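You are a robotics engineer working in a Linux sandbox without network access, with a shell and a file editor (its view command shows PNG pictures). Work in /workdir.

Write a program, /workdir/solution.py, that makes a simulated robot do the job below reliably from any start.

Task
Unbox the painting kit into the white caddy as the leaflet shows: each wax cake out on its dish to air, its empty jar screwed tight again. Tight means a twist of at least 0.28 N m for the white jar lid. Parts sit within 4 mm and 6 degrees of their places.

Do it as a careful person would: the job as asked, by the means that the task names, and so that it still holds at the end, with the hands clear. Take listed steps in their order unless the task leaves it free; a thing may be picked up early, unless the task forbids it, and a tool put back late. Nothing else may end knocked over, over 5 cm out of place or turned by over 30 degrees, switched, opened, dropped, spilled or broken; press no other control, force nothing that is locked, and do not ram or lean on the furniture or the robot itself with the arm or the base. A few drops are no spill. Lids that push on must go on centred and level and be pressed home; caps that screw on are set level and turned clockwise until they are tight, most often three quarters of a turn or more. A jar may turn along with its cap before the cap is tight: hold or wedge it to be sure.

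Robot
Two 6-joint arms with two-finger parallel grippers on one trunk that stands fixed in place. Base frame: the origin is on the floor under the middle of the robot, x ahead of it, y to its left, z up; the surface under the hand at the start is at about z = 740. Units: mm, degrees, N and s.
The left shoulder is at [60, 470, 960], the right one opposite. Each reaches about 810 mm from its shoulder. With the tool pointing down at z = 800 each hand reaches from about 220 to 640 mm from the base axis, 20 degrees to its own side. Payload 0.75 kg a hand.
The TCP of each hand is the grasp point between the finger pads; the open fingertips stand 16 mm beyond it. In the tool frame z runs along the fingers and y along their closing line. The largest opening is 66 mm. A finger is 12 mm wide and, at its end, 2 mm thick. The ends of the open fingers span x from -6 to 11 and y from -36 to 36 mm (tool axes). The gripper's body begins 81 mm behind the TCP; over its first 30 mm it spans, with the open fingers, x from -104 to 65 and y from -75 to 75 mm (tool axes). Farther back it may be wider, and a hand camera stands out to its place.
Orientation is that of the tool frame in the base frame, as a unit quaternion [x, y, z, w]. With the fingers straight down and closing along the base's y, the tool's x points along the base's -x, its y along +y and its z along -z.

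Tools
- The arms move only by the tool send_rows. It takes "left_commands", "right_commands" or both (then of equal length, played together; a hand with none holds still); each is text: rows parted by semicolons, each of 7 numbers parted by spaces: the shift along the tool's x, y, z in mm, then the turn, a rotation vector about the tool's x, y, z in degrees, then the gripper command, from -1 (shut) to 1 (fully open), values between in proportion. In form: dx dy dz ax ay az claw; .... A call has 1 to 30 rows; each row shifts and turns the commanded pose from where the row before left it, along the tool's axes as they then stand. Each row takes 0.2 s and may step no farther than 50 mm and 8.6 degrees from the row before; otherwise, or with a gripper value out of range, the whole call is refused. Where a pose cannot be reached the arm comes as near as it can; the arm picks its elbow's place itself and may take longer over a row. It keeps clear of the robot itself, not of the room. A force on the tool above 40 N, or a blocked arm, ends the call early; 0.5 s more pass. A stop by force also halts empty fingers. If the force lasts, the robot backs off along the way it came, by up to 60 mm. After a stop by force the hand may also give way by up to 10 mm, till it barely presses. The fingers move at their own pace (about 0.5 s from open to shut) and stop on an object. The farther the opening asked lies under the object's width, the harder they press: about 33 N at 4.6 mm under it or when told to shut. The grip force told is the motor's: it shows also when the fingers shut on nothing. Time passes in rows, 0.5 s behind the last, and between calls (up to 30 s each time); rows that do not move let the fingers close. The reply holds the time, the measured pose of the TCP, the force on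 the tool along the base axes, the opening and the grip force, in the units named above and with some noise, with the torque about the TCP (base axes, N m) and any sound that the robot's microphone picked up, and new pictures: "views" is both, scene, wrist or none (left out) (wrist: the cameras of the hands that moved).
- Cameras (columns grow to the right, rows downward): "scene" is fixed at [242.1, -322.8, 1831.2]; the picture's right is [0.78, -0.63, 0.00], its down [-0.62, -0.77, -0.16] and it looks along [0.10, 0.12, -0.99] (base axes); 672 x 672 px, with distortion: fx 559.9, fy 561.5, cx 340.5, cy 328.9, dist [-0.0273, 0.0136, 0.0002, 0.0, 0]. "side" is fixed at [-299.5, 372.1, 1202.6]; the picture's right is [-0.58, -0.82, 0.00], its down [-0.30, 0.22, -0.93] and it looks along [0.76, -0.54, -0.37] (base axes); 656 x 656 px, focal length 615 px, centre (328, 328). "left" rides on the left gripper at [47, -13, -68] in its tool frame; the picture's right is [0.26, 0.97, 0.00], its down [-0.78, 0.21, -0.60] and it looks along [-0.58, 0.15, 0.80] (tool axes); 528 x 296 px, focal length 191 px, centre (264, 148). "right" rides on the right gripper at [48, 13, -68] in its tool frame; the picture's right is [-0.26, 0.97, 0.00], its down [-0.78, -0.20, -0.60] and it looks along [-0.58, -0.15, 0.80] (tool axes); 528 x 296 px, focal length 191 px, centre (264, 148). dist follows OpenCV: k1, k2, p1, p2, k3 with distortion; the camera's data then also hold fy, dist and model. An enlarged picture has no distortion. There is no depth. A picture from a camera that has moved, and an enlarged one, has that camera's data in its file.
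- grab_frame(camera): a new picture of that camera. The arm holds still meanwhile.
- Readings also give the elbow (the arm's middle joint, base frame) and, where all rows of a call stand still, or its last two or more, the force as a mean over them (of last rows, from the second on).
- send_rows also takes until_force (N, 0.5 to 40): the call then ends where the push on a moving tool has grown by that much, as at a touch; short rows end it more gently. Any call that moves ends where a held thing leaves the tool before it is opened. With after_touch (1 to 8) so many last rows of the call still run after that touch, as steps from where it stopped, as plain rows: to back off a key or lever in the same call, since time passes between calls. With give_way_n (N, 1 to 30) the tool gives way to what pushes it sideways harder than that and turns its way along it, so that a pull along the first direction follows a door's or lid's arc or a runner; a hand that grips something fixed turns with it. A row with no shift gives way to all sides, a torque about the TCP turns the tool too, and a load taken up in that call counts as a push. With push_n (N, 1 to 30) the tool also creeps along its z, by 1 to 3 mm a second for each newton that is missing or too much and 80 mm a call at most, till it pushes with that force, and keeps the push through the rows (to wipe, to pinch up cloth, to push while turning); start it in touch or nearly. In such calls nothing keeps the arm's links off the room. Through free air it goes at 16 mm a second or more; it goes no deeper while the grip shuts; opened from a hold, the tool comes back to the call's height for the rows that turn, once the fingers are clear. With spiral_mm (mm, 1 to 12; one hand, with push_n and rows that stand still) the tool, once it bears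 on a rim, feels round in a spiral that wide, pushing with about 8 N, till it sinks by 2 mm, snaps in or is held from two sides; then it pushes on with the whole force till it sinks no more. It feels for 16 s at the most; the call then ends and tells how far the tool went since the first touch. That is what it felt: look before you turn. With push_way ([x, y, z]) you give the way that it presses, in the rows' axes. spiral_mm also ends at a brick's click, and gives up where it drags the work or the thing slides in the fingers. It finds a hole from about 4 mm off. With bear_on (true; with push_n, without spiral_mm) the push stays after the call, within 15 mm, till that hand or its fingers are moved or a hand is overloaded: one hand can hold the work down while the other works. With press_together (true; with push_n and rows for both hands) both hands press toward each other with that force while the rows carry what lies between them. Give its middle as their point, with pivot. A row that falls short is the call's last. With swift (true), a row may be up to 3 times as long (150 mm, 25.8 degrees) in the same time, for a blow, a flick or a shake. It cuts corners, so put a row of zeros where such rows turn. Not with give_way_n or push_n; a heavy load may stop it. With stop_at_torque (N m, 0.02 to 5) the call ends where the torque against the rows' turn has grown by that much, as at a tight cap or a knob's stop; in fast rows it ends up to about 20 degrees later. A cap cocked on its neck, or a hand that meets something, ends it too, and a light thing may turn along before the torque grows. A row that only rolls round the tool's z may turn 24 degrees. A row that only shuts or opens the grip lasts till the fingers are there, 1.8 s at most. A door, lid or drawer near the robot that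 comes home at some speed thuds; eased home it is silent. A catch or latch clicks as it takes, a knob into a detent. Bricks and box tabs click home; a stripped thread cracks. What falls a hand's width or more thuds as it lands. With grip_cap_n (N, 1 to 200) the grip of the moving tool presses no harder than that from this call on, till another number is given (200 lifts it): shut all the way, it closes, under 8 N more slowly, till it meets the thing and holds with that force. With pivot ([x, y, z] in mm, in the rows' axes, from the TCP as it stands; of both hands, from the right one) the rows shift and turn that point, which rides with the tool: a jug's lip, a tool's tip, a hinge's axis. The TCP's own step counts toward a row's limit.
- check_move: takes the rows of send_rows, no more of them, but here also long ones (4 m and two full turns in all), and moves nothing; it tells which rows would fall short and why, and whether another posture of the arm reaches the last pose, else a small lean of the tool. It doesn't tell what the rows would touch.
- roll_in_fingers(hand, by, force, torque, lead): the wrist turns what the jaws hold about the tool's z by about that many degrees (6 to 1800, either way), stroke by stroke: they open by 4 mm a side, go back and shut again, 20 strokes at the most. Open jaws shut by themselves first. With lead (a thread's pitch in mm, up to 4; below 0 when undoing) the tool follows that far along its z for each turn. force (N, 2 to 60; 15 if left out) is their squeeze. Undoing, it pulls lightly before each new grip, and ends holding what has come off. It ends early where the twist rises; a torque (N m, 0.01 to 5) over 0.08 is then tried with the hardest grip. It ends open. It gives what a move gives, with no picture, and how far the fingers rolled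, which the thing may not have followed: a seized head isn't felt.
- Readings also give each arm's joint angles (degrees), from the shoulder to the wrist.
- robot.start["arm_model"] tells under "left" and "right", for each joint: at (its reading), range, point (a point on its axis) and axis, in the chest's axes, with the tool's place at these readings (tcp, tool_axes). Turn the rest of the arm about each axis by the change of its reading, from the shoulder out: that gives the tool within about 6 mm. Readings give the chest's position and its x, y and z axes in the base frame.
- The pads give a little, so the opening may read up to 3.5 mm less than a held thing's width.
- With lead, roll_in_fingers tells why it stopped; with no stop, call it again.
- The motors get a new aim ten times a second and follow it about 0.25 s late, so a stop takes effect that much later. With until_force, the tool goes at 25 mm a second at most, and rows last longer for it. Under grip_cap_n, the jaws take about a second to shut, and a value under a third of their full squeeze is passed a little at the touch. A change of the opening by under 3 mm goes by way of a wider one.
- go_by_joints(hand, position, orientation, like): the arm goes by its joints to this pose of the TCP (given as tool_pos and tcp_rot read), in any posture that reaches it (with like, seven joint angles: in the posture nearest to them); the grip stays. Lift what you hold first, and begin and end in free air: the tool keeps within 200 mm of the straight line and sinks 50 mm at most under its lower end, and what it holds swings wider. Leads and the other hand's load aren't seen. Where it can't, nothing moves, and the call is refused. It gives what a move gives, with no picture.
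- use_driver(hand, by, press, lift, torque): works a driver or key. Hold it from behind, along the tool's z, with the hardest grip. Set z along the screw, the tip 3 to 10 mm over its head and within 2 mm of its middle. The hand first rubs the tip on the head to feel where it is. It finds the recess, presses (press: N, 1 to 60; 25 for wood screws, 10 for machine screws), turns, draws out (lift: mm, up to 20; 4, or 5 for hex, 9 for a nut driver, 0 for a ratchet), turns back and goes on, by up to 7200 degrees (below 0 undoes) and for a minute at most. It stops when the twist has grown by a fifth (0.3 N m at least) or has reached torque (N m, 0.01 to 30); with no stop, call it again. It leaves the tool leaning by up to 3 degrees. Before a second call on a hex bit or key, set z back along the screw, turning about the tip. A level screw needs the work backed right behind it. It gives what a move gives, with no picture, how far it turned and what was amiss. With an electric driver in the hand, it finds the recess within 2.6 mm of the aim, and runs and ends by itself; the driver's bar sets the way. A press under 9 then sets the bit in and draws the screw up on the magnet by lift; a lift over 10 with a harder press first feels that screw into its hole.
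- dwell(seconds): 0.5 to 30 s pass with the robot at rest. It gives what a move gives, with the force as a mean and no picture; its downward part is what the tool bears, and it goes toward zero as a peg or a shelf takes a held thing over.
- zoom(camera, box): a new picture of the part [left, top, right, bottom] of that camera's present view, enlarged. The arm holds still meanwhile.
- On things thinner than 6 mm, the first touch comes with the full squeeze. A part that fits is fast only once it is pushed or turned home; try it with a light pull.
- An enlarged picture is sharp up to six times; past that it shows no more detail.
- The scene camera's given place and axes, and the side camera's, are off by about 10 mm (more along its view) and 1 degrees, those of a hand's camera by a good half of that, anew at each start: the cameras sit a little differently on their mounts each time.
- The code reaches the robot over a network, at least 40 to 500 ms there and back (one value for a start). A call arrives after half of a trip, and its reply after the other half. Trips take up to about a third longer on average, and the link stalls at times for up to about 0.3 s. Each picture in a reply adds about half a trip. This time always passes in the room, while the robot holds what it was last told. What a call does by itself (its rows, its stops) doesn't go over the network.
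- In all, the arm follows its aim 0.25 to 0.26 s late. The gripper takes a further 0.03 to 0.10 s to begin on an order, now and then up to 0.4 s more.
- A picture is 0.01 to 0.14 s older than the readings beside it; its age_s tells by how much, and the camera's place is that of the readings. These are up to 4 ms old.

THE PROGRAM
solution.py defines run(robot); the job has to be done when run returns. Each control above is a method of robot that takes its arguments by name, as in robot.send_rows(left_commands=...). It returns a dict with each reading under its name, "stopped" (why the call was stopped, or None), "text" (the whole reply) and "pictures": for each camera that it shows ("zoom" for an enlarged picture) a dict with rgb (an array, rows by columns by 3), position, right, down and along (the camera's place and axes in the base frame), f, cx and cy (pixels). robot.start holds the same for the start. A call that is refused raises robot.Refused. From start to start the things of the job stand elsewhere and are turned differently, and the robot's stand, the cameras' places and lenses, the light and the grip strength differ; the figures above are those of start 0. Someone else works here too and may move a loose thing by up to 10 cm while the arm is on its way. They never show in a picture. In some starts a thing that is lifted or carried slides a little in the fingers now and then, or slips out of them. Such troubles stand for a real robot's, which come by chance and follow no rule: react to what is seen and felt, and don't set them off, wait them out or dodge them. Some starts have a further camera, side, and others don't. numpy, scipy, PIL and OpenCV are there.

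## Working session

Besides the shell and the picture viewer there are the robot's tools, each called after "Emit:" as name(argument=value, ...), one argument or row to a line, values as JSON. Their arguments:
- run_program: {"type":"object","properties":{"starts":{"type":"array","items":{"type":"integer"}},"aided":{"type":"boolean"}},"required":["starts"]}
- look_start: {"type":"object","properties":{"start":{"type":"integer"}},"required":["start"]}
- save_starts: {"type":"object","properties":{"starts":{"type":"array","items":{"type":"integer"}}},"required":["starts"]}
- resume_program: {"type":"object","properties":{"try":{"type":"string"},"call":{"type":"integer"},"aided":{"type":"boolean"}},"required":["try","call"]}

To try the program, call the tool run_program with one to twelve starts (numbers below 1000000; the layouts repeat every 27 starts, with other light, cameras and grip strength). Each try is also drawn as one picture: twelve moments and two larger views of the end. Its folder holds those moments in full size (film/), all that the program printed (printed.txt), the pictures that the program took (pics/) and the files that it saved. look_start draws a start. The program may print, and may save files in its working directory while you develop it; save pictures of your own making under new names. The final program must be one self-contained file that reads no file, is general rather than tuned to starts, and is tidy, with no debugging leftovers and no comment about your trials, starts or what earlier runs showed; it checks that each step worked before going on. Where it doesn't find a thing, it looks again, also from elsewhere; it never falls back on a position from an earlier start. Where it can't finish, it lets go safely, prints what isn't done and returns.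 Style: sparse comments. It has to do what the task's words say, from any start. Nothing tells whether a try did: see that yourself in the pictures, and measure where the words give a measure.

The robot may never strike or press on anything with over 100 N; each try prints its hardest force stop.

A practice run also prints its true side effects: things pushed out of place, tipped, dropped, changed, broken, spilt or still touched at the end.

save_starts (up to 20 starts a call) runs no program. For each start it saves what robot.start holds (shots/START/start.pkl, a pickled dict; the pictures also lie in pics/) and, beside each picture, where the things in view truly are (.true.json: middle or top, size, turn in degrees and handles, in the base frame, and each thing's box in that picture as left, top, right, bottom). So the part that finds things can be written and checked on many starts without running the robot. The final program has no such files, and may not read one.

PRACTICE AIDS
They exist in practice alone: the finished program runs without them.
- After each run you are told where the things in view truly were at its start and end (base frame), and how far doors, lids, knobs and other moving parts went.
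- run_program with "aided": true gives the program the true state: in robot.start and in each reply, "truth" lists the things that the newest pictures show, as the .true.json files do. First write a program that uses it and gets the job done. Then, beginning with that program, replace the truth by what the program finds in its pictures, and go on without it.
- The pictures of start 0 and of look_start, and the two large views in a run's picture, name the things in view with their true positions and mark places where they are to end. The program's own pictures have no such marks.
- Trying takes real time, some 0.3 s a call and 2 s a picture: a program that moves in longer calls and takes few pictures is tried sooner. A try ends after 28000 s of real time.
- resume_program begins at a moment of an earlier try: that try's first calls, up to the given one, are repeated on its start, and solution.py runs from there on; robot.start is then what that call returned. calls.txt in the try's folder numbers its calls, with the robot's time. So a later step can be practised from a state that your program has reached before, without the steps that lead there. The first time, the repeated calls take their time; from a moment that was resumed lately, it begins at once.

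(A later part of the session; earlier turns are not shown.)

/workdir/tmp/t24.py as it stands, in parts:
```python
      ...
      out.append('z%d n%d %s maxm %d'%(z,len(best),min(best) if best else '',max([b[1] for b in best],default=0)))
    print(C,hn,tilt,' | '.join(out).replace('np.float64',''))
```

```bash
cd /workdir && cat > tmp/t43.py <<'E'
import pickle,sys,numpy as np
np.set_printoptions(suppress=True,linewidth=220,precision=1)
L=pickle.load(open(f'runs/{sys.argv[1]}/log.pkl','rb'))
for n in range(int(sys.argv[2]),int(sys.argv[3])+1):
    e=L[n-1]; r=e['r']
    k={a:(b if not isinstance(b,str) else b.count(';')+1) for a,b in e['k'].items()}
    print(n,e['c'],k,r.get('time'))
    for a in ('left','right'):
        if a+'_ft_force' in r: print('     ',a,e['pose'][a][0],'F',r[a+'_ft_force'],'T',r[a+'_ft_torque'],'w',r[a+'_gripper_width'],'lead',e['aim'][a]-e['q'][a])
E
python3 tmp/t43.py 029_start56 201 212; ls runs/029_start56 runs/029_start56/film
```

```text
201 send_rows {'right_commands': 1} 504.8
      left [-142.   134.2 1126.9] F [-1.3, 1.1, -0.7] T [0.06, 0.0, 0.02] w 41.8 lead [-0.3 -0.3 -0.7  0.7  0.1 -0.4]
      right [-139.1   98.9 1099.4] F [-1.7, -4.1, -0.2] T [0.13, -0.07, 0.08] w 36.3 lead [ 0.3 -0.5 -0.9  0.2 -0.1  0. ]
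202 send_rows {'right_commands': 1} 505.9
      left [-141.7  134.3 1126.9] F [-0.8, 1.1, -0.4] T [0.01, 0.02, -0.01] w 41.8 lead [-0.3 -0.3 -0.7  0.7  0.1 -0.4]
      right [-139.4  100.1 1099.4] F [-1.2, -4.1, -1.3] T [0.11, -0.05, 0.1] w 36.3 lead [ 0.3 -0.6 -1.1  0.1 -0.1  0.2]
203 send_rows {'right_commands': 1} 507.1
      left [-139.7  135.5 1127. ] F [0.2, 3.7, 2.4] T [0.09, 0.01, -0.04] w 41.8 lead [ 0.  -0.3 -0.7  0.7  0.1 -0.4]
      right [-137.6  100.9 1099.5] F [-2.7, -8.3, -2.7] T [0.03, -0.02, 0.02] w 36.3 lead [ 0.5 -0.8 -1.   0.1  0.1  0.4]
204 send_rows {'right_commands': 1} 508.2
      left [-138.2  136.3 1127.2] F [-0.6, 4.1, 2.2] T [0.09, 0.04, -0.02] w 41.8 lead [ 0.2 -0.3 -0.6  0.7  0.  -0.4]
      right [-135.9  101.7 1100.1] F [-2.4, -8.4, -3.3] T [0.05, -0.06, 0.09] w 36.3 lead [ 0.8 -0.8 -1.1  0.2 -0.2  0.2]
205 send_rows {'right_commands': 1} 509.3
      left [-137.9  136.5 1127.3] F [-0.8, 4.4, 2.8] T [0.1, 0.05, -0.01] w 41.8 lead [ 0.3 -0.3 -0.6  0.7  0.  -0.4]
      right [-135.5  101.9 1100.3] F [-2.6, -9.3, -3.1] T [-0.03, -0.09, 0.07] w 36.3 lead [ 0.9 -0.7 -1.5  0.1 -0.1  0.3]
206 send_rows {'right_commands': 1, 'push_n': 3, 'spiral_mm': 4, 'push_way': [-0.0, 0.0, 1.0]} 521.2
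      left [-141.4  136.1 1129. ] F [-0.4, 0.2, 0.0] T [-0.05, -0.08, 0.09] w 41.8 lead [-0.  -0.  -0.6  0.7 -0.3 -0.1]
      right [-140.9  105.6 1106.5] F [-0.4, -0.2, 0.6] T [-0.14, 0.06, -0.1] w 36.3 lead [-1.1  1.  -2.6 -3.8 -2.9  2.4]
207 send_rows {'right_commands': 30, 'stop_at_torque': 0.25} 528.6
      left [-140.4  136.7 1132.5] F [-0.6, 2.4, 3.7] T [-0.07, 0.05, -0.06] w 41.8 lead [ 0.2  0.2 -0.5  0.3 -0.3 -0.2]
      right [-140.2  105.8 1110.1] F [2.4, 2.9, -9.5] T [0.08, -0.01, 0.04] w 36.3 lead [ 0.2 -1.7 -0.5  0.4 -0.2  0.3]
208 send_rows {'right_commands': 30, 'stop_at_torque': 0.25} 535.5
      left [-138.   138.  1134.4] F [1.3, 3.3, 4.8] T [-0.15, 0.04, 0.04] w 41.8 lead [ 0.6  0.3 -0.3  0.3 -0.3 -0.2]
      right [-137.3  107.4 1112.6] F [-3.4, -6.3, -4.0] T [-0.15, -0.11, 0.12] w 36.3 lead [ 0.4  0.2 -1.3  0.5 -0.3  0.5]
209 send_rows {'right_commands': 6, 'stop_at_torque': 0.25} 537.7
      left [-138.5  137.7 1134.6] F [0.0, 0.6, 4.0] T [-0.07, 0.01, 0.03] w 41.8 lead [ 0.5  0.3 -0.3  0.3 -0.3 -0.2]
      right [-137.6  107.3 1112.8] F [-1.3, -4.1, -3.1] T [-0.2, 0.01, -0.03] w 36.3 lead [ 0.6  0.2 -1.2  0.6  0.1  0.4]
210 send_rows {'right_commands': 6} 539.8
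      left [-146.3  133.2 1134.9] F [0.0, -2.5, 2.3] T [-0.01, 0.01, 0.01] w 41.8 lead [-0.7  0.3 -0.2  0.3 -0.3 -0.2]
      right [-145.2   98.3 1110.6] F [2.1, 9.6, -4.3] T [-0.24, 0.05, -0.06] w 36.3 lead [-0.8 -1.2 -0.3  0.3 -0.3 -0.2]
211 send_rows {'right_commands': 6} 541.9
      left [-132.2  141.9 1133.4] F [1.0, 7.2, 3.5] T [-0.14, 0.08, -0.02] w 41.8 lead [ 1.4  0.3 -0.3  0.8 -0.4 -0. ]
      right [-131.3  100.5 1118.3] F [-3.5, -13.1, -3.4] T [0.12, -0.1, 0.24] w 36.3 lead [ 1.2  0.3 -1.2  0.5  0.8  0. ]
212 send_rows {'right_commands': 1} 543.2
      left [-141.1  136.9 1133.2] F [0.3, 0.0, 0.8] T [-0.01, -0.09, 0.0] w 41.8 lead [ 0.1  0.3 -0.3  0.8 -0.4 -0.1]
      right [-139.8  105.3 1118.9] F [-2.2, -2.9, 0.2] T [0.11, -0.07, 0.08] w 50.0 lead [ 0.1  0.3 -1.   0.3  0.5  0.1]
runs/029_start56:
calls.txt
film
film.png
keep.pkl
log.pkl
out.txt
pics
printed.txt
solution.py

runs/029_start56/film:
00_0s.png
01_103s.png
02_176s.png
03_354s.png
04_529s.png
05_840s.png
06_978s.png
07_1153s.png
08_1374s.png
09_1679s.png
10_1801s.png
11_1870s.png
```

```bash
cd /workdir && grep -v "^  look\|^  settle\|^  grip\|^  ease" runs/029_start58/out.txt | cut -c1-200 | head -64; grep -n "TROUBLE\|pink wax" runs/029_start58/out.txt | cut -c1-150 | head -40
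```

```text
SURVEY 11 t 6.2 C [ 470. -105.    0.] []
     pink wax cake None 
     blue wax cake [-104.91  233.93  757.99] tilt 0.0 err [ 0.09 -0.07 -0.01] true tilt 0 yaw -90.0 
     jar [-157.7    58.09  764.5 ] tilt 0.0 err [0.3  0.09 0.  ] true tilt 0 yaw -47.0 
     jar [-84.45 414.74 760.49] tilt 17.8 err [ 0.56 -0.72  0.06] true tilt 18 yaw -109.0 
     lilac tray [ 60.16 281.85 761.01] tilt 0.0 err [ 0.16 -0.15  0.01] true tilt 0 yaw -90.0 
     lilac tray [-76.56 320.8  761.01] tilt 0.1 err [-1.56  0.8  -6.99] true tilt 17 yaw -136.0 
     pink tube [  56.03 -274.86  779.99] tilt 0.0 err [ 0.03  0.14 -0.01] true tilt 0 yaw 55.0 
     blue tube [ -16.84 -189.85  780.  ] tilt 0.0 err [ 0.16  0.15 -0.  ] true tilt 0 yaw -112.0 
     pink pen [ -43.32 -227.66  777.4 ] tilt 90.0 err [-0.32 -0.66 -0.6 ] true tilt 90 yaw 90.0 
     blue pen [ -43.33 -337.77  777.4 ] tilt 90.0 err [-0.33  0.23 -0.6 ] true tilt 90 yaw 90.0 
     tweezers [ -43.19 -282.25  773.49] tilt 90.0 err [-0.19 -0.25 -0.51] true tilt 90 yaw 90.0 
SURVEY 18 t 6.2 C [ 470. -105.    0.] []
     pink wax cake None 
     blue wax cake [-104.91  233.94  757.97] tilt 0.1 err [ 0.09 -0.06 -0.03] true tilt 0 yaw -90.0 
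     jar [-157.68   58.09  764.5 ] tilt 0.1 err [0.32 0.09 0.  ] true tilt 0 yaw -47.0 
     jar [-84.45 414.74 760.49] tilt 17.8 err [ 0.56 -0.72  0.06] true tilt 18 yaw -109.0 
     lilac tray [ 60.2  281.85 761.05] tilt 0.1 err [ 0.2  -0.15  0.05] true tilt 0 yaw -90.0 
     lilac tray [-76.53 320.77 761.04] tilt 0.2 err [-1.53  0.77 -6.96] true tilt 17 yaw -136.0 
     pink tube [  56.03 -274.86  779.99] tilt 0.0 err [ 0.03  0.14 -0.01] true tilt 0 yaw 55.0 
     blue tube [ -16.84 -189.85  780.  ] tilt 0.0 err [ 0.16  0.15 -0.  ] true tilt 0 yaw -112.0 
     pink pen [ -43.32 -227.66  777.4 ] tilt 90.0 err [-0.32 -0.66 -0.6 ] true tilt 90 yaw 90.0 
     blue pen [ -43.33 -337.77  777.4 ] tilt 90.0 err [-0.33  0.23 -0.6 ] true tilt 90 yaw 90.0 
     tweezers [ -43.19 -282.25  773.49] tilt 90.0 err [-0.19 -0.25 -0.51] true tilt 90 yaw 90.0 
TRANSFER 57 t 117.2 real 211 jar right 12 12 [-157.68   58.09  764.5 ] -> [-137.  -120.   764.5]  0+0 q [  64.   39.   88.  -18.   51. -111.] [ 38.  30. 106.   6.  57.  29.]
  seek jar q 0.97 shown 1.00 tint 1.00 [-157.86   58.37  764.36] tilt 0.2 err [ 0.15  0.37 -0.14] true tilt 0 yaw -47.0 
  seek jar q 0.92 shown 0.92 tint 1.00 [-157.89   58.64  764.44] tilt 0.2 err [ 0.12  0.64 -0.06] true tilt 0 yaw -47.0 
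  hold q 0.86 shown 0.68 d [ 0.41  0.    0.21  0.04 -0.02  0.01] w 41.4 [-137.16   25.94 1108.65] tilt 61.8 err [ 0.4   0.14 -0.05] true tilt 62 yaw -122.0
  inside None [0.0, 0.0] [91.37 84.92 73.16] q [ 56.  -9. 105.  -4.  33. -52.] [ 43.  42.  78. -56. -89.  12.]
  strain True w 36.6 [(13.8, -0.01, -0.01), (13.3, 0.16, 0.13), (12.4, 0.31, 0.25), (11.9, 0.36, 0.33), (11.3, 0.41, 0.32), (10.6, 0.43, 0.31), (10.1, 0.43, 0.37), (10.0, 0.45, 0.38)]
  hold q 0.81 shown 0.68 d [ 0.23 -0.02  0.14 -0.03  0.01 -0.01] w 41.4 [-137.21 -120.77  788.03] tilt 0.3 err [-0.2   0.22  0.53] true tilt 1 yaw 131.0
  hold q 0.70 shown 0.68 d [-0.08 -0.02 -0.06 -0.02  0.02 -0.  ] w 41.4 [-135.45 -119.38  771.84] tilt 0.5 err [0.56 0.63 0.34] true tilt 1 yaw 131.0
  seek jar q 0.95 shown 1.00 tint 1.00 [-136.58 -120.21  764.71] tilt 0.0 err [ 0.42 -0.21  0.21] true tilt 0 yaw 131.0 
  => down [0.47 0.21 0.03]
SURVEY 111 t 211.7 C [ 470. -105.    0.] []
     pink wax cake None 
     blue wax cake [-104.92  233.93  757.94] tilt 0.2 err [ 0.08 -0.07 -0.06] true tilt 0 yaw -90.0 
     jar [-136.32 -120.17  764.68] tilt 0.1 err [ 0.68 -0.17  0.18] true tilt 0 yaw 131.0 
     jar [-84.45 414.74 760.49] tilt 17.8 err [ 0.56 -0.72  0.06] true tilt 18 yaw -109.0 
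     lilac tray [ 60.2  281.83 761.09] tilt 0.1 err [ 0.2  -0.17  0.09] true tilt 0 yaw -90.0 
     lilac tray [-76.52 320.75 761.07] tilt 0.4 err [-1.52  0.75 -6.93] true tilt 17 yaw -136.0 
     pink tube [  56.03 -274.86  779.99] tilt 0.0 err [ 0.03  0.14 -0.01] true tilt 0 yaw 55.0 
     blue tube [ -16.84 -189.85  780.  ] tilt 0.0 err [ 0.16  0.15 -0.  ] true tilt 0 yaw -112.0 
     pink pen [ -43.32 -227.66  777.4 ] tilt 90.0 err [-0.32 -0.66 -0.6 ] true tilt 90 yaw 90.0 
     blue pen [ -43.33 -337.77  777.4 ] tilt 90.0 err [-0.33  0.23 -0.6 ] true tilt 90 yaw 90.0 
     tweezers [ -43.19 -282.25  773.49] tilt 90.0 err [-0.19 -0.25 -0.51] true tilt 90 yaw 90.0 
TRANSFER 111 t 211.7 real 354 jar left 7 24 [-84.45 414.74 760.49] -> [-137.    60.   764.5]  0+0 q [ 30.  23. 118. -10.  39. -57.] [  65.   44.   79.  -16.   36. -139.]
  seek jar q 0.97 shown 1.00 tint 1.00 [-84.75 414.81 760.2 ] tilt 18.0 err [ 0.26 -0.65 -0.23] true tilt 18 yaw -109.0 LEANS
  seek jar q 0.86 shown 0.93 tint 1.00 [-84.74 414.72 760.14] tilt 18.8 err [ 0.26 -0.77 -0.28] true tilt 18 yaw -109.0 LEANS
  hold q 0.86 shown 0.70 d [-0.21 -0.02  0.1  -0.01  0.01 -0.  ] w 42.2 [-137.82  167.08 1109.68] tilt 61.5 err [ 0.17 -0.23 -1.04] true tilt 62 yaw -156.0
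  inside None [0.0, 0.0] [104.05  99.53  85.13] q [ 50.  -3.  91.  18.  51. -73.] [ 50.  28. 103. -40. -77. -10.]
  strain True w 37.0 [(-8.0, -0.04, 0.03), (-7.7, 0.24, 0.2), (-6.9, 0.38, 0.31), (-6.4, 0.4, 0.33), (-6.0, 0.44, 0.34), (-5.6, 0.45, 0.39)]
  hold q 0.92 shown 0.70 d [-0.01 -0.01  0.21 -0.01  0.   -0.  ] w 42.2 [-137.95   61.33  787.83] tilt 0.5 err [ 0.04  0.34 -0.67] true tilt 0 yaw 131.0
  hold q 0.92 shown 0.70 d [-0.06 -0.    0.09 -0.01  0.   -0.  ] w 42.2 [-138.37   61.46  768.69] tilt 0.7 err [ 0.62  0.48 -0.81] true tilt 1 yaw 131.0
  seek jar q 0.97 shown 1.00 tint 1.00 [-137.26   59.47  764.22] tilt 0.0 err [-0.26  0.47 -0.28] true tilt 0 yaw 131.0 
  => down [0.59 0.28 0.04]
SURVEY 158 t 290.1 C [ 470. -105.    0.] []
     pink wax cake None 
     blue wax cake [-104.95  233.92  757.92] tilt 0.2 err [ 0.05 -0.08 -0.08] true tilt 0 yaw -90.0 
     jar [-136.3  -120.16  764.65] tilt 0.2 err [ 0.71 -0.16  0.15] true tilt 0 yaw 131.0 
     jar [-137.28   59.42  764.22] tilt 0.1 err [-0.28  0.42 -0.28] true tilt 0 yaw 131.0 
     lilac tray [ 60.2  281.82 761.13] tilt 0.2 err [ 0.2  -0.18  0.13] true tilt 0 yaw -90.0 
     lilac tray [-76.49 320.73 761.12] tilt 0.5 err [-1.49  0.73 -6.88] true tilt 17 yaw -136.0 
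     pink tube [  56.03 -274.86  779.99] tilt 0.0 err [ 0.03  0.14 -0.01] true tilt 0 yaw 55.0 
2:     pink wax cake None 
14:     pink wax cake None 
71:     pink wax cake None 
110:     pink wax cake None 
122:     pink wax cake None 
144:     pink wax cake None 
184:     pink wax cake None 
232:     pink wax cake None 
264:TROUBLE 332 Replan the lilac tray is not where it was thought to be
302:     pink wax cake [-103.63  328.39  758.  ] tilt 0.0 err [ 0.37  0.39 -0.  ] true tilt 0 yaw -91.0 
350:     pink wax cake [-103.63  328.39  758.  ] tilt 0.0 err [ 0.37  0.39 -0.  ] true tilt 0 yaw -91.0 
398:     pink wax cake [-103.63  328.39  758.  ] tilt 0.1 err [ 0.37  0.39 -0.  ] true tilt 0 yaw -91.0 
440:     pink wax cake [-103.64  328.38  757.99] tilt 0.1 err [ 0.36  0.38 -0.01] true tilt 0 yaw -91.0 
451:END 964.1 589 ['pink wax cake']
```

```bash
cd /workdir
for d in runs/02[6-9]_*; do awk '/^TRANSFER/{p=($0~/tweezers/)} /^SURVEY/{p=0} p' $d/out.txt | grep "TRANSFER\|ease\|FELT" | awk -v d=$(basename $d) '/TRANSFER/{printf "%s %s %s %s |", d,$8,$9,$10} /ease/{printf " %s", $2} /FELT/{printf " FELT"} END{print ""}'; done; grep -n "SLOT\|PEN_HOLE\|TUBE_HOLE" src/c_model.py
```

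```text
026_start29 right -38 52 | True
026_start34 right -38 52 | True
026_start35 right -38 52 | True
026_start42 right -38 52 | True
026_start43 right -38 52 | True
026_start44 right -38 52 | True
027_start28 right -38 52 | True
027_start33 right -45 45 | True

027_start40 right -45 45 | True
027_start41 right -38 52 | True
027_start46 right -38 52 | True
027_start47 right -38 52 | True
027_start48 right -38 52 | True

027_start50 right -45 45 | True
027_start51 right -45 45 | True

028_start33 right -45 45 | True
028_start42 right -38 52 | True
028_start46 right -38 52 | True
028_start49 right -45 45 | True
028_start51 right -45 45 | True
028_start53 right -45 45 | True

029_start55 right -38 52 | True
029_start56 right -38 52 | True
029_start57 right -45 45 | True
029_start58 right -45 45 | False False FELT False False FELT True
029_start59 right -45 45 | True
029_start65 right -38 52 | False False FELT True
029_start79 right -22 68 |029_start79 right -22 68 | False False FELT False False FELT False029_start79 left 2 2 |029_start79 left -26 -26 |029_start79 left -26 -26 |029_start79 left 30 30 |029_start79 left -26 -26 |029_start79 left 26 26 |029_start79 left -26 -26 |029_start79 left 26 26 |029_start79 left 26 26 |029_start79 left -14 -14 |029_start79 left -3 -2 |029_start79 left 10 10 |029_start79 left -22 -22 |029_start79 left 30 30 |
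9:TUBE_HOLE = {c: vec(65, 105 * s, RAIL) for c, s in COLOUR_SIDE.items()}
10:PEN_HOLE = {c: vec(65, 52 * s, RAIL) for c, s in COLOUR_SIDE.items()}
13:SLOT = vec(65, 0, RAIL)
15:RINGS = [(c, place[c], r) for c in COLOUR_SIDE for place, r in ((DISH, 17.0), (TUBE_HOLE, 13.4), (PEN_HOLE, 6.9))]
23:    parts = [rectangle(SLOT, 3.25, 5.75, BLACK, WHITE, 1.5), rectangle(vec(67.5, 0, RAIL), 22.5, 135, WHITE, None, 6)]
```

```bash
cd /workdir && cat tmp/t42.py; cat src/c_model.py
```

```text
exec(open('/workdir/tmp/rv.py').read().split("if __name__")[0])
import os
B=[]
for d in sorted(glob.glob('runs/02[6-9]*')):
    if not os.path.exists(d+'/log.pkl'): continue
    L=pickle.load(open(d+'/log.pkl','rb')); C=caddy_of(int(d.split('start')[1]))
    for n,e in enumerate(L,1):
        if 'sights' in e and e['sights'][0][0]==10 and e['r'].get('truth'):
            t=[t for t in e['r']['truth'] if 'tweez' in t['name']]
            if t: B.append((d[5:],n,C,e,t[0]))
pickle.dump(B,open('tmp/tw.pkl','wb')); print(len(B))
ims=[]
for d,n,C,e,t in B:
    if e['load'] is None and t['tilt']==90 and e['cam'][0][2]<850:
        v,inv,e=view_at([e],1); p=Pose((0,0,0),about_z(180+t['yaw']-90)@about_y(90)); p.p=np.array(t['centre'],float)-C; p.p[2]=773.5
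        s=Pose(*e['sights'][0][1]); p.p[1]=s.p[1]+(s.p[2]-773.5)*0.3; 
        zs,ys=np.mgrid[-70:70:0.125,-12:12:0.125]
        pts=p(np.stack([0*zs,ys,zs],-1)); ims.append(np.clip(255*(v.sample(v.project(pts))/255)**0.55,0,255).astype(np.uint8))
print(len(ims)); im=np.hstack(ims[::max(len(ims)//8,1)][:8]); cv2.imwrite('tmp/m.png',im[...,::-1])


# ---------------------------------------------------------------- the caddy, the board and the cartons
# The work frame starts under the caddy's middle, with x toward its tall rail and the base frame's heights.

TABLE, BOARD, FLOOR, RIM, DECK, RAIL, RACK = 740.0, 749.0, 753.0, 769.0, 765.0, 801.0, 771.0
COLOUR_SIDE = {"pink": 1.0, "blue": -1.0}
DISH = {c: vec(-61, 36 * s, DECK) for c, s in COLOUR_SIDE.items()}
TUBE_HOLE = {c: vec(65, 105 * s, RAIL) for c, s in COLOUR_SIDE.items()}
PEN_HOLE = {c: vec(65, 52 * s, RAIL) for c, s in COLOUR_SIDE.items()}
WELLS = [vec(-61, 105 * s, DECK) for s in (1, -1)]
BEDS = [vec(-1, 62 * s, DECK) for s in (1, -1)]
SLOT = vec(65, 0, RAIL)
CARTON_HALF, BOARD_HALF = (138.0, 108.0), (160.0, 400.0)
RINGS = [(c, place[c], r) for c in COLOUR_SIDE for place, r in ((DISH, 17.0), (TUBE_HOLE, 13.4), (PEN_HOLE, 6.9))]


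def sides(half):
    return (X, Y, half[0], half[1]), (-X, Y, half[0], half[1]), (Y, X, half[1], half[0]), (-Y, X, half[1], half[0])


def caddy_edges():
    parts = [rectangle(SLOT, 3.25, 5.75, BLACK, WHITE, 1.5), rectangle(vec(67.5, 0, RAIL), 22.5, 135, WHITE, None, 6)]
    for colour, centre, r in RINGS:
        count = int(2 * r) + 16
        parts += [circle(centre + 0.3 * Z, r + 4.3, RING[colour], WHITE, count),
                  circle(centre + 0.3 * Z, r + 0.9, WHITE, RING[colour], count, FINE)]
    for s, well, bed in zip((1, -1), WELLS, BEDS):
        parts += [circle(well, 19.85, SHADE, WHITE, 36), rectangle(bed, 25.2, 45.2, SHADE, WHITE, 5),
                  segment((-90, 135 * s, DECK), (45, 135 * s, DECK), s * Y, WHITE, None, 22)]
    return join(parts + [segment((-90, -135, DECK), (-90, 135, DECK), -X, WHITE, None, 44)])


def carton_edges(eye):
    parts = []
    for out, along, reach, half in sides(CARTON_HALF):
        for face, inset, foot, colour in ((out, 0.0, (0.0, 750.6), WOOD), (-out, 3.1, (4.8, FLOOR), CREAM)):
            p = out * (reach - inset - 1.4 * (face @ out)) + Z * (RIM - 1.3)
            k = unit(np.cross(along, eye - p))
            p = p + 1.4 * k * np.sign(k @ face)
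            low = out * (reach - foot[0]) + Z * foot[1]
            if (eye - low) @ face > 0:
                p = low
            parts.append(segment(p - along * (half - 14), p + along * (half - 14), face, PURPLE, colour, 22))
    return join(parts)


def board_edges(eye):
    parts = []
    for out, along, reach, half in sides(BOARD_HALF):
        p = out * reach + Z * (BOARD - 0.9)
        e = segment(p - along * half, p + along * half, out, WOOD, GREEN, int(half / 8))
        parts.append(e if (eye - p) @ out < 0 else e[:0])
    return join(parts)


CADDY_EDGES = caddy_edges()
CARTON_SOLIDS = open_box(*CARTON_HALF, 3, BOARD, FLOOR, RIM)
RACK_SOLIDS = sum((box((x, x + 7), (-77, 77), (FLOOR, RACK)) for x in (-67, 8)), Solids())
RACK_SOLIDS += sum((box((x, x + 7), (y - 2.5, y + 2.5), (RACK, 778)) for x in (-67, 8) for y in (-66, -44, 44, 66)), Solids())
RACK_TOP = box((-67, 15), (-77, 77), (FLOOR, RACK))
FIXTURES = {
    "caddy": (Pose(), lambda eye: CADDY_EDGES, box((-90, 90), (-135, 135), (BOARD, DECK)) + box((45, 90), (-135, 135), (BOARD, RAIL))),
    "board": (Pose((-25, 0, 0)), board_edges, box((-160, 160), (-400, 400), (TABLE, BOARD)) + box((-235, 900), (-900, 900), (600, TABLE))),
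    "left carton": (Pose((-25, 282, 0)), carton_edges, CARTON_SOLIDS),
    "right carton": (Pose((-25, -282, 0)), carton_edges, CARTON_SOLIDS + RACK_SOLIDS)}


class Site:
    """Where the fixtures stand in the work frame."""

    def __init__(self):
        self.poses = {name: entry[0] for name, entry in FIXTURES.items()}
        self.clutter = Solids()

    def solids(self):
        return sum((FIXTURES[name][2].moved(pose) for name, pose in self.poses.items()), Solids())

    def edges(self, view, names=FIXTURES, margin=-40):
        """The fixtures' edges that the view should show."""
        eye = view.pose.p
        e = join([FIXTURES[n][1](self.poses[n].inv()(eye)).moved(self.poses[n]) for n in names])
        e = e[view.inside(view.project(e.p), margin) & ((e.p - eye) @ view.pose.R[:, 2] > 25)]
        e = e[(e.tag != FINE) | (view.f / np.linalg.norm(e.p - eye, axis=1) > 2.2)]
        return e[~(self.solids() + self.clutter).hides(e.p, eye, 1.4)]

    def marks(self):
        """Points on the coloured rings and on the cartons' walls, by colour."""
        marks = {c: self.poses["caddy"](np.vstack([circle(p, r + 2.6, WHITE, None, 16).p for k, p, r in RINGS if k == c]))
                 for c in COLOUR_SIDE}
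        wall = rectangle(Z * 762, 136, 106, WHITE, None, 16).p
        return dict(marks, purple=np.vstack([self.poses[side + " carton"](wall) for side in SIDE]))

    def fit_camera(self, view, spread, reaches=(6, 4, 2.5, 2), start=np.zeros(6)):
        """Fits a nudge of the view's pose to the fixtures."""
        base = view.pose
        view.pose = base.nudged(start)
        e, view.pose = self.edges(view), base
        if len(e) < 10:
            return None
        return fit_edges(lambda x: [(view, e, base.nudged(x), True)], start, spread, reaches, np.zeros(6))

    def search_camera(self, view, spread, turn):
        """As fit_camera, for a view whose pose may be off by several degrees."""
        maps = {k: np.sqrt(cv2.GaussianBlur(m.astype(np.float32), (0, 0), 0.014 * view.f)) for k, m in mark_maps(view.img).items()}
        grid = np.linspace(-turn, turn, 2 * int(turn / 1.6) + 3)
        turns = np.stack(np.meshgrid(grid, grid, grid), -1).reshape(-1, 3)
        Rs = Rotation.from_rotvec(np.radians(turns)).as_matrix() @ view.pose.R
        score = np.zeros(len(turns))
        for name, points in self.marks().items():
            d = (points - view.pose.p) @ Rs
            uv = d[..., :2] / np.maximum(d[..., 2:], 1e-3) * view.f + view.c
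            score += (view.sample(uv, maps[name]) * view.inside(uv)).sum(1)
        fits = []
        for _ in range(6):
            best = turns[score.argmax()]
            score[np.linalg.norm(turns - best, axis=1) < 3] = -1
            fits.append(self.fit_camera(view, spread, (10, 9, 7, 5, 4, 3, 2, 2), np.r_[0, 0, 0, best]))
        return max((f for f in fits if f), key=lambda f: f.count, default=None)

    def colour_gain(self, views):
        """The factors that give the cartons' floors their known colour."""
        grid = np.mgrid[-115:116:10, -85:86:10, FLOOR:FLOOR + 1].reshape(3, -1).T
        points = np.vstack([self.poses[side + " carton"](grid) for side in SIDE])
        seen = np.vstack([v.sample(v.project(points))[v.open_at(v.project(points))] for v in views])
        seen = seen[seen.sum(1) > np.percentile(seen.sum(1), 45)] if len(seen) > 40 else CREAM[None]
        return CREAM / np.median(seen, 0)


def log_colours(img, blur, floor):
    level = cv2.GaussianBlur(img, (0, 0), blur)
    level += floor
    return np.log(level, out=level)


def chroma(img):
    level = log_colours(img, 0.7, 12)
    return level[..., 0] - level[..., 1], level[..., 2] - level[..., 1], level.mean(2)


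def mark_maps(img):
    red, blue, light = chroma(img)
    red, blue = red - np.median(red) + 0.05, blue - np.median(blue) - 0.08
    return {"pink": np.clip((np.minimum(red - 0.12, blue + 0.02)) / 0.1, 0, 1) * (light > 4.6) * (blue < red),
            "blue": np.clip((blue - red - 0.3) / 0.2, 0, 1) * (blue > 0.1),
            "purple": np.clip(np.minimum(blue - 0.05, red - 0.08) / 0.1, 0, 1) * (light < 4.8)}


def find_layout(view, cell=4.0):
    """A rough pose of the work frame in the base frame from an overhead view, and how well it matches."""
    def features(img):
        red, blue, light = chroma(img.astype(np.float32))
        return np.dstack([2 * red, blue, 0.25 * np.maximum(light, np.median(light) - 0.3)])

    x, y = np.mgrid[-210:161:cell, -424:425:cell]
    pattern = np.tile(GREEN, x.shape + (1,))
    pattern[(np.abs(x + 25) < BOARD_HALF[0]) & (np.abs(y) < BOARD_HALF[1])] = WOOD
    pattern[(np.abs(x) < 90) & (np.abs(y) < 135)] = WHITE
    for rim, colour in ((1, PURPLE), (-6, CREAM)):
        pattern[(np.abs(x + 25) < CARTON_HALF[0] + rim) & (np.abs(np.abs(y) - 282) < CARTON_HALF[1] + rim)] = colour
    pattern, best = features(pattern), (-1, None)
    grid = np.mgrid[-460:461:cell, -800:801:cell, 0:1].transpose(1, 2, 3, 0)[:, :, 0]
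    for turn in np.arange(-45, 46, 1.5):
        frame = planar(470, 0, turn)
        match = cv2.matchTemplate(features(view.sample(view.project(frame(grid) + Z * 760))), pattern, cv2.TM_CCOEFF_NORMED)
        _, score, _, (j, i) = cv2.minMaxLoc(match)
        if score > best[0]:
            best = score, frame * Pose(grid[i, j] - (x[0, 0], y[0, 0], 0))
    return best[::-1]
```

```bash
cd /workdir && for d in runs/029_start58 runs/029_start65 runs/029_start57; do echo == $d; awk '/^TRANSFER/{p=($0~/tweezers/)} /^SURVEY/{p=0} p' $d/out.txt | grep "seek\|hold\|ease\|FELT\|grip\|=>" | sed 's/np.float64//g' | cut -c1-420; done
```

```text
== runs/029_start58
  seek tweezers q 0.84 shown 0.83 tint 1.00 [ -43.05 -282.97  772.2 ] tilt 92.9 err [-0.05 -0.97 -1.8 ] true tilt 90 yaw 90.0 LEANS
  seek tweezers q 0.72 shown 0.91 tint 0.90 [ -43.39 -283.45  772.81] tilt 92.2 err [-0.39 -1.45 -1.19] true tilt 90 yaw 90.0 LEANS
  grip 526 (0, 30) 8.9 F [1.8 1.1 2.4]
  hold q 0.61 shown 0.30 d [ 0.29  0.04  0.34 -0.42  5.54 -0.27] w 8.9 [ 68.67  -0.57 884.27] tilt 5.9 err [2.67 0.43 0.27] true tilt 2 yaw -90.0
  hold q 0.50 shown 0.30 d [-0.01 -0.    0.    0.   -0.    0.01] w 8.9 [ 62.66  -0.05 866.62] tilt 0.5 err [ 2.66 -0.05 -0.38] true tilt 4 yaw -90.0
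  ease False (43.7, 0.9) (-2.5 0.0 49.6 F0) (-0.5 -1.1 47.0 F0) (0.6 0.1 46.9 F1) (0.8 0.9 45.4 F0) (1.2 0.4 45.4 F0) (0.6 -0.7 44.7 F1) (-0.2 -0.4 43.4 F2) (-0.1 -0.3 43.4 F4) (0.2 -0.3 43.4 F4) (1.6 0.9 43.6 F2) (1.9 1.4 43.5 F4) (1.9 1.0 43.4 F4)
  hold q 0.54 shown 0.30 d [ 0.22  0.    0.08  0.   -0.08  0.01] w 8.9 [ 66.3   -0.5  868.15] tilt 0.3 err [3.3  0.5  1.15] true tilt 4 yaw -90.0
  ease False (43.7, 0.9) (1.7 -0.8 51.2 F0) (-0.3 -0.4 45.4 F2) (-1.1 -0.4 43.1 F3) (-0.6 0.4 43.1 F5) (0.7 1.0 43.4 F3) (0.8 1.0 43.4 F6) (0.8 0.8 43.4 F5) (0.9 0.7 43.4 F6)
  FELT 18 [ 2.65 -1.83 -1.78 -0.44  0.47 -0.86] [ 3.2  3.2 -0.1]
  ease False (43.7, 0.9) (2.9 -1.8 41.5 F-0) (2.6 -1.9 41.5 F1) (2.5 -1.7 41.4 F1) (2.6 -1.1 41.5 F2) (1.0 1.2 41.6 F4) (0.9 1.2 41.6 F4) (0.7 1.2 41.7 F5) (0.7 1.3 41.6 F4)
  hold q 0.63 shown 0.32 d [-0.53  0.   -0.38 -0.19 -3.33 -0.17] w 8.9 [ 64.22  -0.57 867.98] tilt 3.2 err [ 3.22  0.43 -2.02] true tilt 6 yaw -90.0
  ease False (43.7, 0.9) (-4.2 -1.1 50.7 F0) (-1.8 1.0 46.2 F2) (-0.9 -0.3 45.4 F1) (0.3 -0.8 44.7 F2) (0.0 -0.0 43.6 F2) (1.0 -0.1 42.1 F2) (1.6 0.1 42.1 F4) (2.8 0.3 41.8 F8)
  FELT 14 [  2.45   1.54 -34.92  -0.5    0.08  -0.48] [ 0.7  2.3 -0.9]
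  ease True (43.7, 0.9) (5.2 1.2 6.8 F-1) (4.8 0.5 3.6 F0) (3.6 -0.3 1.0 F1) (2.3 -0.6 -0.1 F-0)
  grip 579 (22,) 21.8 F [ 2.8  1.8 -1.5]
  seek tweezers q 0.89 shown 0.55 tint 1.00 [ 64.38   0.05 816.97] tilt 0.1 err [-0.62  0.05 -0.03] true tilt 0 yaw -90.0 
  => placed [0.6  0.03 0.36]
== runs/029_start65
  seek tweezers q 0.83 shown 0.82 tint 1.00 [ -42.51 -282.1   773.53] tilt 90.1 err [ 0.49 -0.1  -0.47] true tilt 90 yaw 90.0 
  seek tweezers q 0.75 shown 0.94 tint 1.00 [ -42.17 -282.52  773.56] tilt 90.1 err [ 0.83 -0.52 -0.44] true tilt 90 yaw 90.0 
  grip 429 (0, 30) 8.9 F [0.5 0.2 0.7]
  hold q 0.65 shown 0.30 d [ 0.27 -0.03 -0.16 -0.17 -0.02 -0.19] w 8.9 [ 63.05  -1.56 884.7 ] tilt 0.5 err [-0.95  0.44 -1.3 ] true tilt 2 yaw -91.0
  hold q 0.65 shown 0.30 d [ 0.03  0.02 -0.01 -0.04  0.03 -0.06] w 8.9 [ 61.57  -0.52 867.82] tilt 0.5 err [-0.43  0.48 -1.18] true tilt 2 yaw -91.0
  ease False (43.7, 0.9) (-2.0 1.0 50.3 F0) (-1.5 1.4 47.0 F2) (-0.2 0.7 46.4 F2) (0.2 -0.2 45.2 F2) (0.4 -0.7 42.8 F2) (0.4 -0.8 42.4 F4) (0.6 -0.7 42.4 F5) (0.8 -0.4 42.3 F7) (0.9 -0.3 42.3 F9)
  hold q 0.73 shown 0.30 d [ 0.08  0.02 -0.02 -0.07  0.02 -0.09] w 8.9 [ 63.95   0.8  870.13] tilt 0.5 err [-1.05  0.8  -0.87] true tilt 2 yaw -91.0
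  ease False (43.7, 0.9) (1.2 2.3 52.8 F0) (1.1 1.8 47.1 F1) (-0.2 -0.4 46.7 F1) (-1.0 -0.8 45.1 F2) (0.2 2.1 45.0 F2) (0.4 -0.7 44.3 F2) (-0.1 -1.6 42.5 F2) (0.9 1.7 42.8 F4) (0.8 1.9 42.7 F4) (0.7 1.8 42.6 F6) (-0.6 0.2 42.5 F5)
  FELT 13 [ -1.54  -0.1  -43.79  -0.72   0.61  -1.61] [ 0.2 -0.5 -1.2]
  ease True (43.7, 0.9) (-3.0 -1.0 -1.4 F-1)
  grip 462 (22,) 21.8 F [-1.8 -3.2  0.2]
  seek tweezers q 0.80 shown 0.41 tint 0.72 [ 62.5   -0.74 816.98] tilt 0.1 err [ 1.5   1.26 -0.02] true tilt 3 yaw -90.0 
  => placed [0.46 0.02 0.13]
== runs/029_start57
  seek tweezers q 0.93 shown 0.82 tint 1.00 [ -42.8 -282.4  773.4] tilt 90.0 err [ 0.2 -0.4 -0.6] true tilt 90 yaw 90.0 
  seek tweezers q 0.83 shown 0.94 tint 1.00 [ -41.74 -282.84  773.61] tilt 90.0 err [ 1.26 -0.84 -0.39] true tilt 90 yaw 90.0 
  grip 392 (0, 30) 8.9 F [-1.3 -1.1  2. ]
  hold q 0.63 shown 0.29 d [-0.31 -0.12 -0.31 -0.22  0.09 -0.2 ] w 8.9 [ 63.83  -0.83 883.25] tilt 0.5 err [ 0.83 -0.83 -1.75] true tilt 1 yaw -92.0
  hold q 0.73 shown 0.29 d [-0.   -0.03 -0.24 -0.   -0.02 -0.  ] w 8.9 [ 64.28   0.76 866.18] tilt 0.1 err [ 0.28 -0.24 -1.82] true tilt 1 yaw -91.0
  ease True (43.7, 0.9) (-0.5 1.0 49.2 F0) (-0.8 -0.0 46.0 F2) (-0.0 -0.6 44.0 F2) (-0.3 -0.7 41.5 F2) (-0.2 -0.7 38.7 F1) (0.0 -0.8 31.6 F2) (-0.7 -1.4 23.8 F2) (-0.5 -1.5 16.0 F0) (0.6 1.3 10.6 F2) (1.1 1.0 5.8 F4) (0.8 1.1 -0.4 F2)
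  grip 410 (22,) 21.9 F [-0.9 -0.4  1.1]
  seek tweezers q 0.89 shown 0.55 tint 0.92 [ 64.7    0.29 816.97] tilt 0.0 err [-0.3  -0.71 -0.03] true tilt 0 yaw -91.0 
  => placed [0.41 0.03 0.16]
```

```bash
cd /workdir && cat tmp/rv.py; cat src/b_edges.py | sed -n 95,196p
```

```text
# replay helpers: log(d), view_at(L,n) -> (view, inv)
exec(open('/workdir/tmp/lib.py').read())
class Fake:
    def __init__(s): s.start=pickle.load(open('/workdir/shots/0/start.pkl','rb'))
def log(d): return pickle.load(open(glob.glob('/workdir/runs/'+d+'*')[0]+'/log.pkl','rb'))
def view_at(L,n):
    e=L[n-1]; v=View(list(e['r']['pictures'].values())[0],e['gain']); v.pose=Pose(*e['cam']); v.tool=Pose(*e['tool']); v.hidden=finger_mask(v,v.tool,e['width'])
    rig=Rig(Fake()); inv=Inventory(rig); rig.from_base=Pose((-470,100,0))
    for t,(p,l) in zip(inv.things,e['things']): t.pose=p and Pose(*p); t.level=l
    for k,p in e['site'].items(): rig.site.poses[k]=Pose(*p)
    v.caddy=rig.site.poses["caddy"]; v.shade=1.0
    return v,inv,e
def overlay(L,n,k=2,site=False):
    v,inv,e=view_at(L,n); im=draw(v,np.zeros((0,3)),k=k)
    for i,p in e.get('sights',[]):
        p=Pose(*p); th=inv.things[i]; draw(v,th.outline(p.inv()(v.pose.p)).moved(p),k=k,im=im)
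    if site: ed=inv.rig.site.edges(v); draw(v,ed,k=k,im=im,ok=np.zeros(len(ed),bool))
    cv2.putText(im,str(n),(5,20),0,0.7,(255,255,0),2)
    return im
if __name__=='__main__' and len(sys.argv)>2 and sys.argv[0].endswith('rv.py'):
    ims=[]
    for a in sys.argv[1:]:
        if 'start' in a: L=log(a)
        else: ims.append(overlay(L,int(a.rstrip('s')),1.5 if len(sys.argv)<7 else 1,a.endswith('s')))
    mont(ims,2 if len(ims)<5 else 3,'/workdir/tmp/m.png')
        step = contrast(inner, vec(195, 188, 172))
        return step - step.mean()
    return np.zeros(3) if outer is None else np.log((outer + 10) / (inner + 10))


def circle(centre, radius, inner, outer, count=32, tag=0, axis=Z):
    u, v = across(axis)
    a = np.arange(count)[:, None] * 2 * np.pi / count
    n = np.cos(a) * u + np.sin(a) * v
    return Edges(np.asarray(centre) + radius * n, np.cross(unit(axis), n), n, contrast(inner, outer), tag)


def segment(a, b, out, inner, outer, count, tag=0):
    a, b = np.asarray(a, float), np.asarray(b, float)
    s = (np.arange(count)[:, None] + 1.0) / (count + 1)
    return Edges(a + s * (b - a), unit(b - a), out, contrast(inner, outer), tag)


def rectangle(centre, hx, hy, inner, outer, gap=5.0, tag=0, trim=0.0):
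    parts = []
    for out, along, reach, half in ((X, Y, hx, hy), (-X, Y, hx, hy), (Y, X, hy, hx), (-Y, X, hy, hx)):
        mid, half = np.asarray(centre) + out * reach, half - trim
        parts.append(segment(mid - along * half, mid + along * half, out, inner, outer, max(3, int(2 * half / gap)), tag))
    return join(parts)


def image_normals(view, e, pose=None):
    uv = view.project(e.p, pose)
    t = unit(view.project(e.p + 0.2 * e.t, pose) - uv)
    n = np.stack([t[:, 1], -t[:, 0]], 1)
    n *= np.where(((view.project(e.p + 0.2 * e.n, pose) - uv) * n).sum(1) < 0, -1, 1)[:, None]
    return uv, t, n


def match_edges(view, e, reach, pose=None):
    """For each model edge point, the best edge across it: image point, normal, weight, and whether it is in view."""
    uv, t, n = image_normals(view, e, pose)
    s = np.arange(-np.ceil(reach) - 3, np.ceil(reach) + 3.01, 0.5)
    line = uv[:, None] + s[None, :, None] * n[:, None]
    profile = sum(view.sample(line + k * t[:, None]) for k in (-1, 0, 1)) / 3
    level = np.log(profile + 10)
    step = level[:, 6:] - level[:, :-6]
    want = unit(e.step)[:, None]
    along = (step * want).sum(2)
    rest = step - along[..., None] * want
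    size = np.linalg.norm(e.step, axis=1)[:, None]
    by_hue = (np.abs(e.step.sum(1, keepdims=True)) < 1e-6) & (size > 0)
    stray = np.linalg.norm(rest - np.where(by_hue, 1.0, 0.6)[..., None] * rest.mean(2, keepdims=True), axis=2)
    rise = profile[:, 5:-1] - profile[:, 1:-5]
    sharp = by_hue * (rise * want).sum(2) + np.where(by_hue, 0.4 * np.maximum(want[..., 0] - 0.2, 0), 1.0) * np.linalg.norm(rise, axis=2)
    free = np.linalg.norm(step, axis=2)
    score = np.where(size > 0, np.minimum(along, 1.3 * size) - np.where(by_hue, 0.25, 0.7) * stray, np.minimum(free, 0.5))
    peak = np.zeros_like(sharp, bool)
    peak[:, 1:-1] = (sharp[:, 1:-1] >= sharp[:, :-2]) & (sharp[:, 1:-1] > sharp[:, 2:])
    s = s[3:-3]
    peak &= np.abs(s) <= reach + 0.5
    peak &= view.sample(line[:, 3:-3], view.hidden) < 0.5
    rated = np.where(peak, score * (1 - 0.5 * (s / (reach + 1)) ** 2), -1)
    k, rows = np.clip(rated.argmax(1), 1, len(s) - 2), np.arange(len(e))
    a, b, c = sharp[rows, k - 1], sharp[rows, k], sharp[rows, k + 1]
    offset = s[k] + 0.5 * np.clip(0.5 * (a - c) / np.minimum(a - 2 * b + c, -1e-6), -1, 1)
    seen = view.open_at(uv)
    weight = np.clip(score[rows, k] / np.maximum(0.4 * size[:, 0], 0.12), 0, 1) * (rated[rows, k] > 0.05) * seen
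    return uv + offset[:, None] * n, n, weight, seen


class Fit:
    """Result of fit_edges: parameters, their covariance, and the share of the edges in view that were found."""

    def __init__(self, x, cov, found, seen, tags):
        self.x, self.cov, self.found, self.seen, self.tags = x, cov, found, seen, tags
        self.count = int(found.sum())
        self.share = self.count / max(seen.sum(), 1)


def fit_edges(scene, x, spread, reaches=(6, 4, 2.5, 2), prior=None, noise=1.2):
    """Adjusts x till the edges lie on those of the pictures; scene(x) lists (view, edges, camera pose, in sight)."""
    x = np.array(x, float)
    centre = x.copy() if prior is None else np.asarray(prior, float)
    spread = np.asarray(spread, float)
    pull = np.diag(spread ** -2.0) if spread.ndim == 1 else np.linalg.inv(spread)

    def points(x):
        return np.concatenate([v.project(e.p, pose) for v, e, pose, _ in scene(x)])

    for reach in reaches:
        now = scene(x)
        found = [match_edges(v, e, reach, pose) for v, e, pose, _ in now]
        target, n, weight, seen = (np.concatenate(a) for a in zip(*found))
        sight = np.concatenate([np.broadcast_to(s, len(e)) for _, e, _, s in now])
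        tags = np.concatenate([e.tag for _, e, _, _ in now])
        slack = np.where(tags == ROUGH, 1.8, 1.0)
        weight, seen, uv = weight * sight, seen & sight, points(x)
        J = np.stack([((points(x + 0.02 * d) - uv) * n).sum(1) / 0.02 for d in np.eye(len(x))], 1)
        gap = ((target - uv) * n).sum(1)
        dx = np.zeros(len(x))
        for width in np.geomspace(reach, max(0.2 * reach, 0.6), 6):
            w = weight / (1 + ((gap - J @ dx) / (width * slack)) ** 2) ** 2 / (noise * slack) ** 2
            info = J.T @ (J * w[:, None]) + pull
            dx = np.linalg.solve(info, J.T @ (w * gap) + pull @ (centre - x))
        x = x + dx
    return Fit(x, np.linalg.inv(info), (weight > 0.3) & (np.abs(gap - J @ dx) < 1.2 * slack), seen, tags)
```

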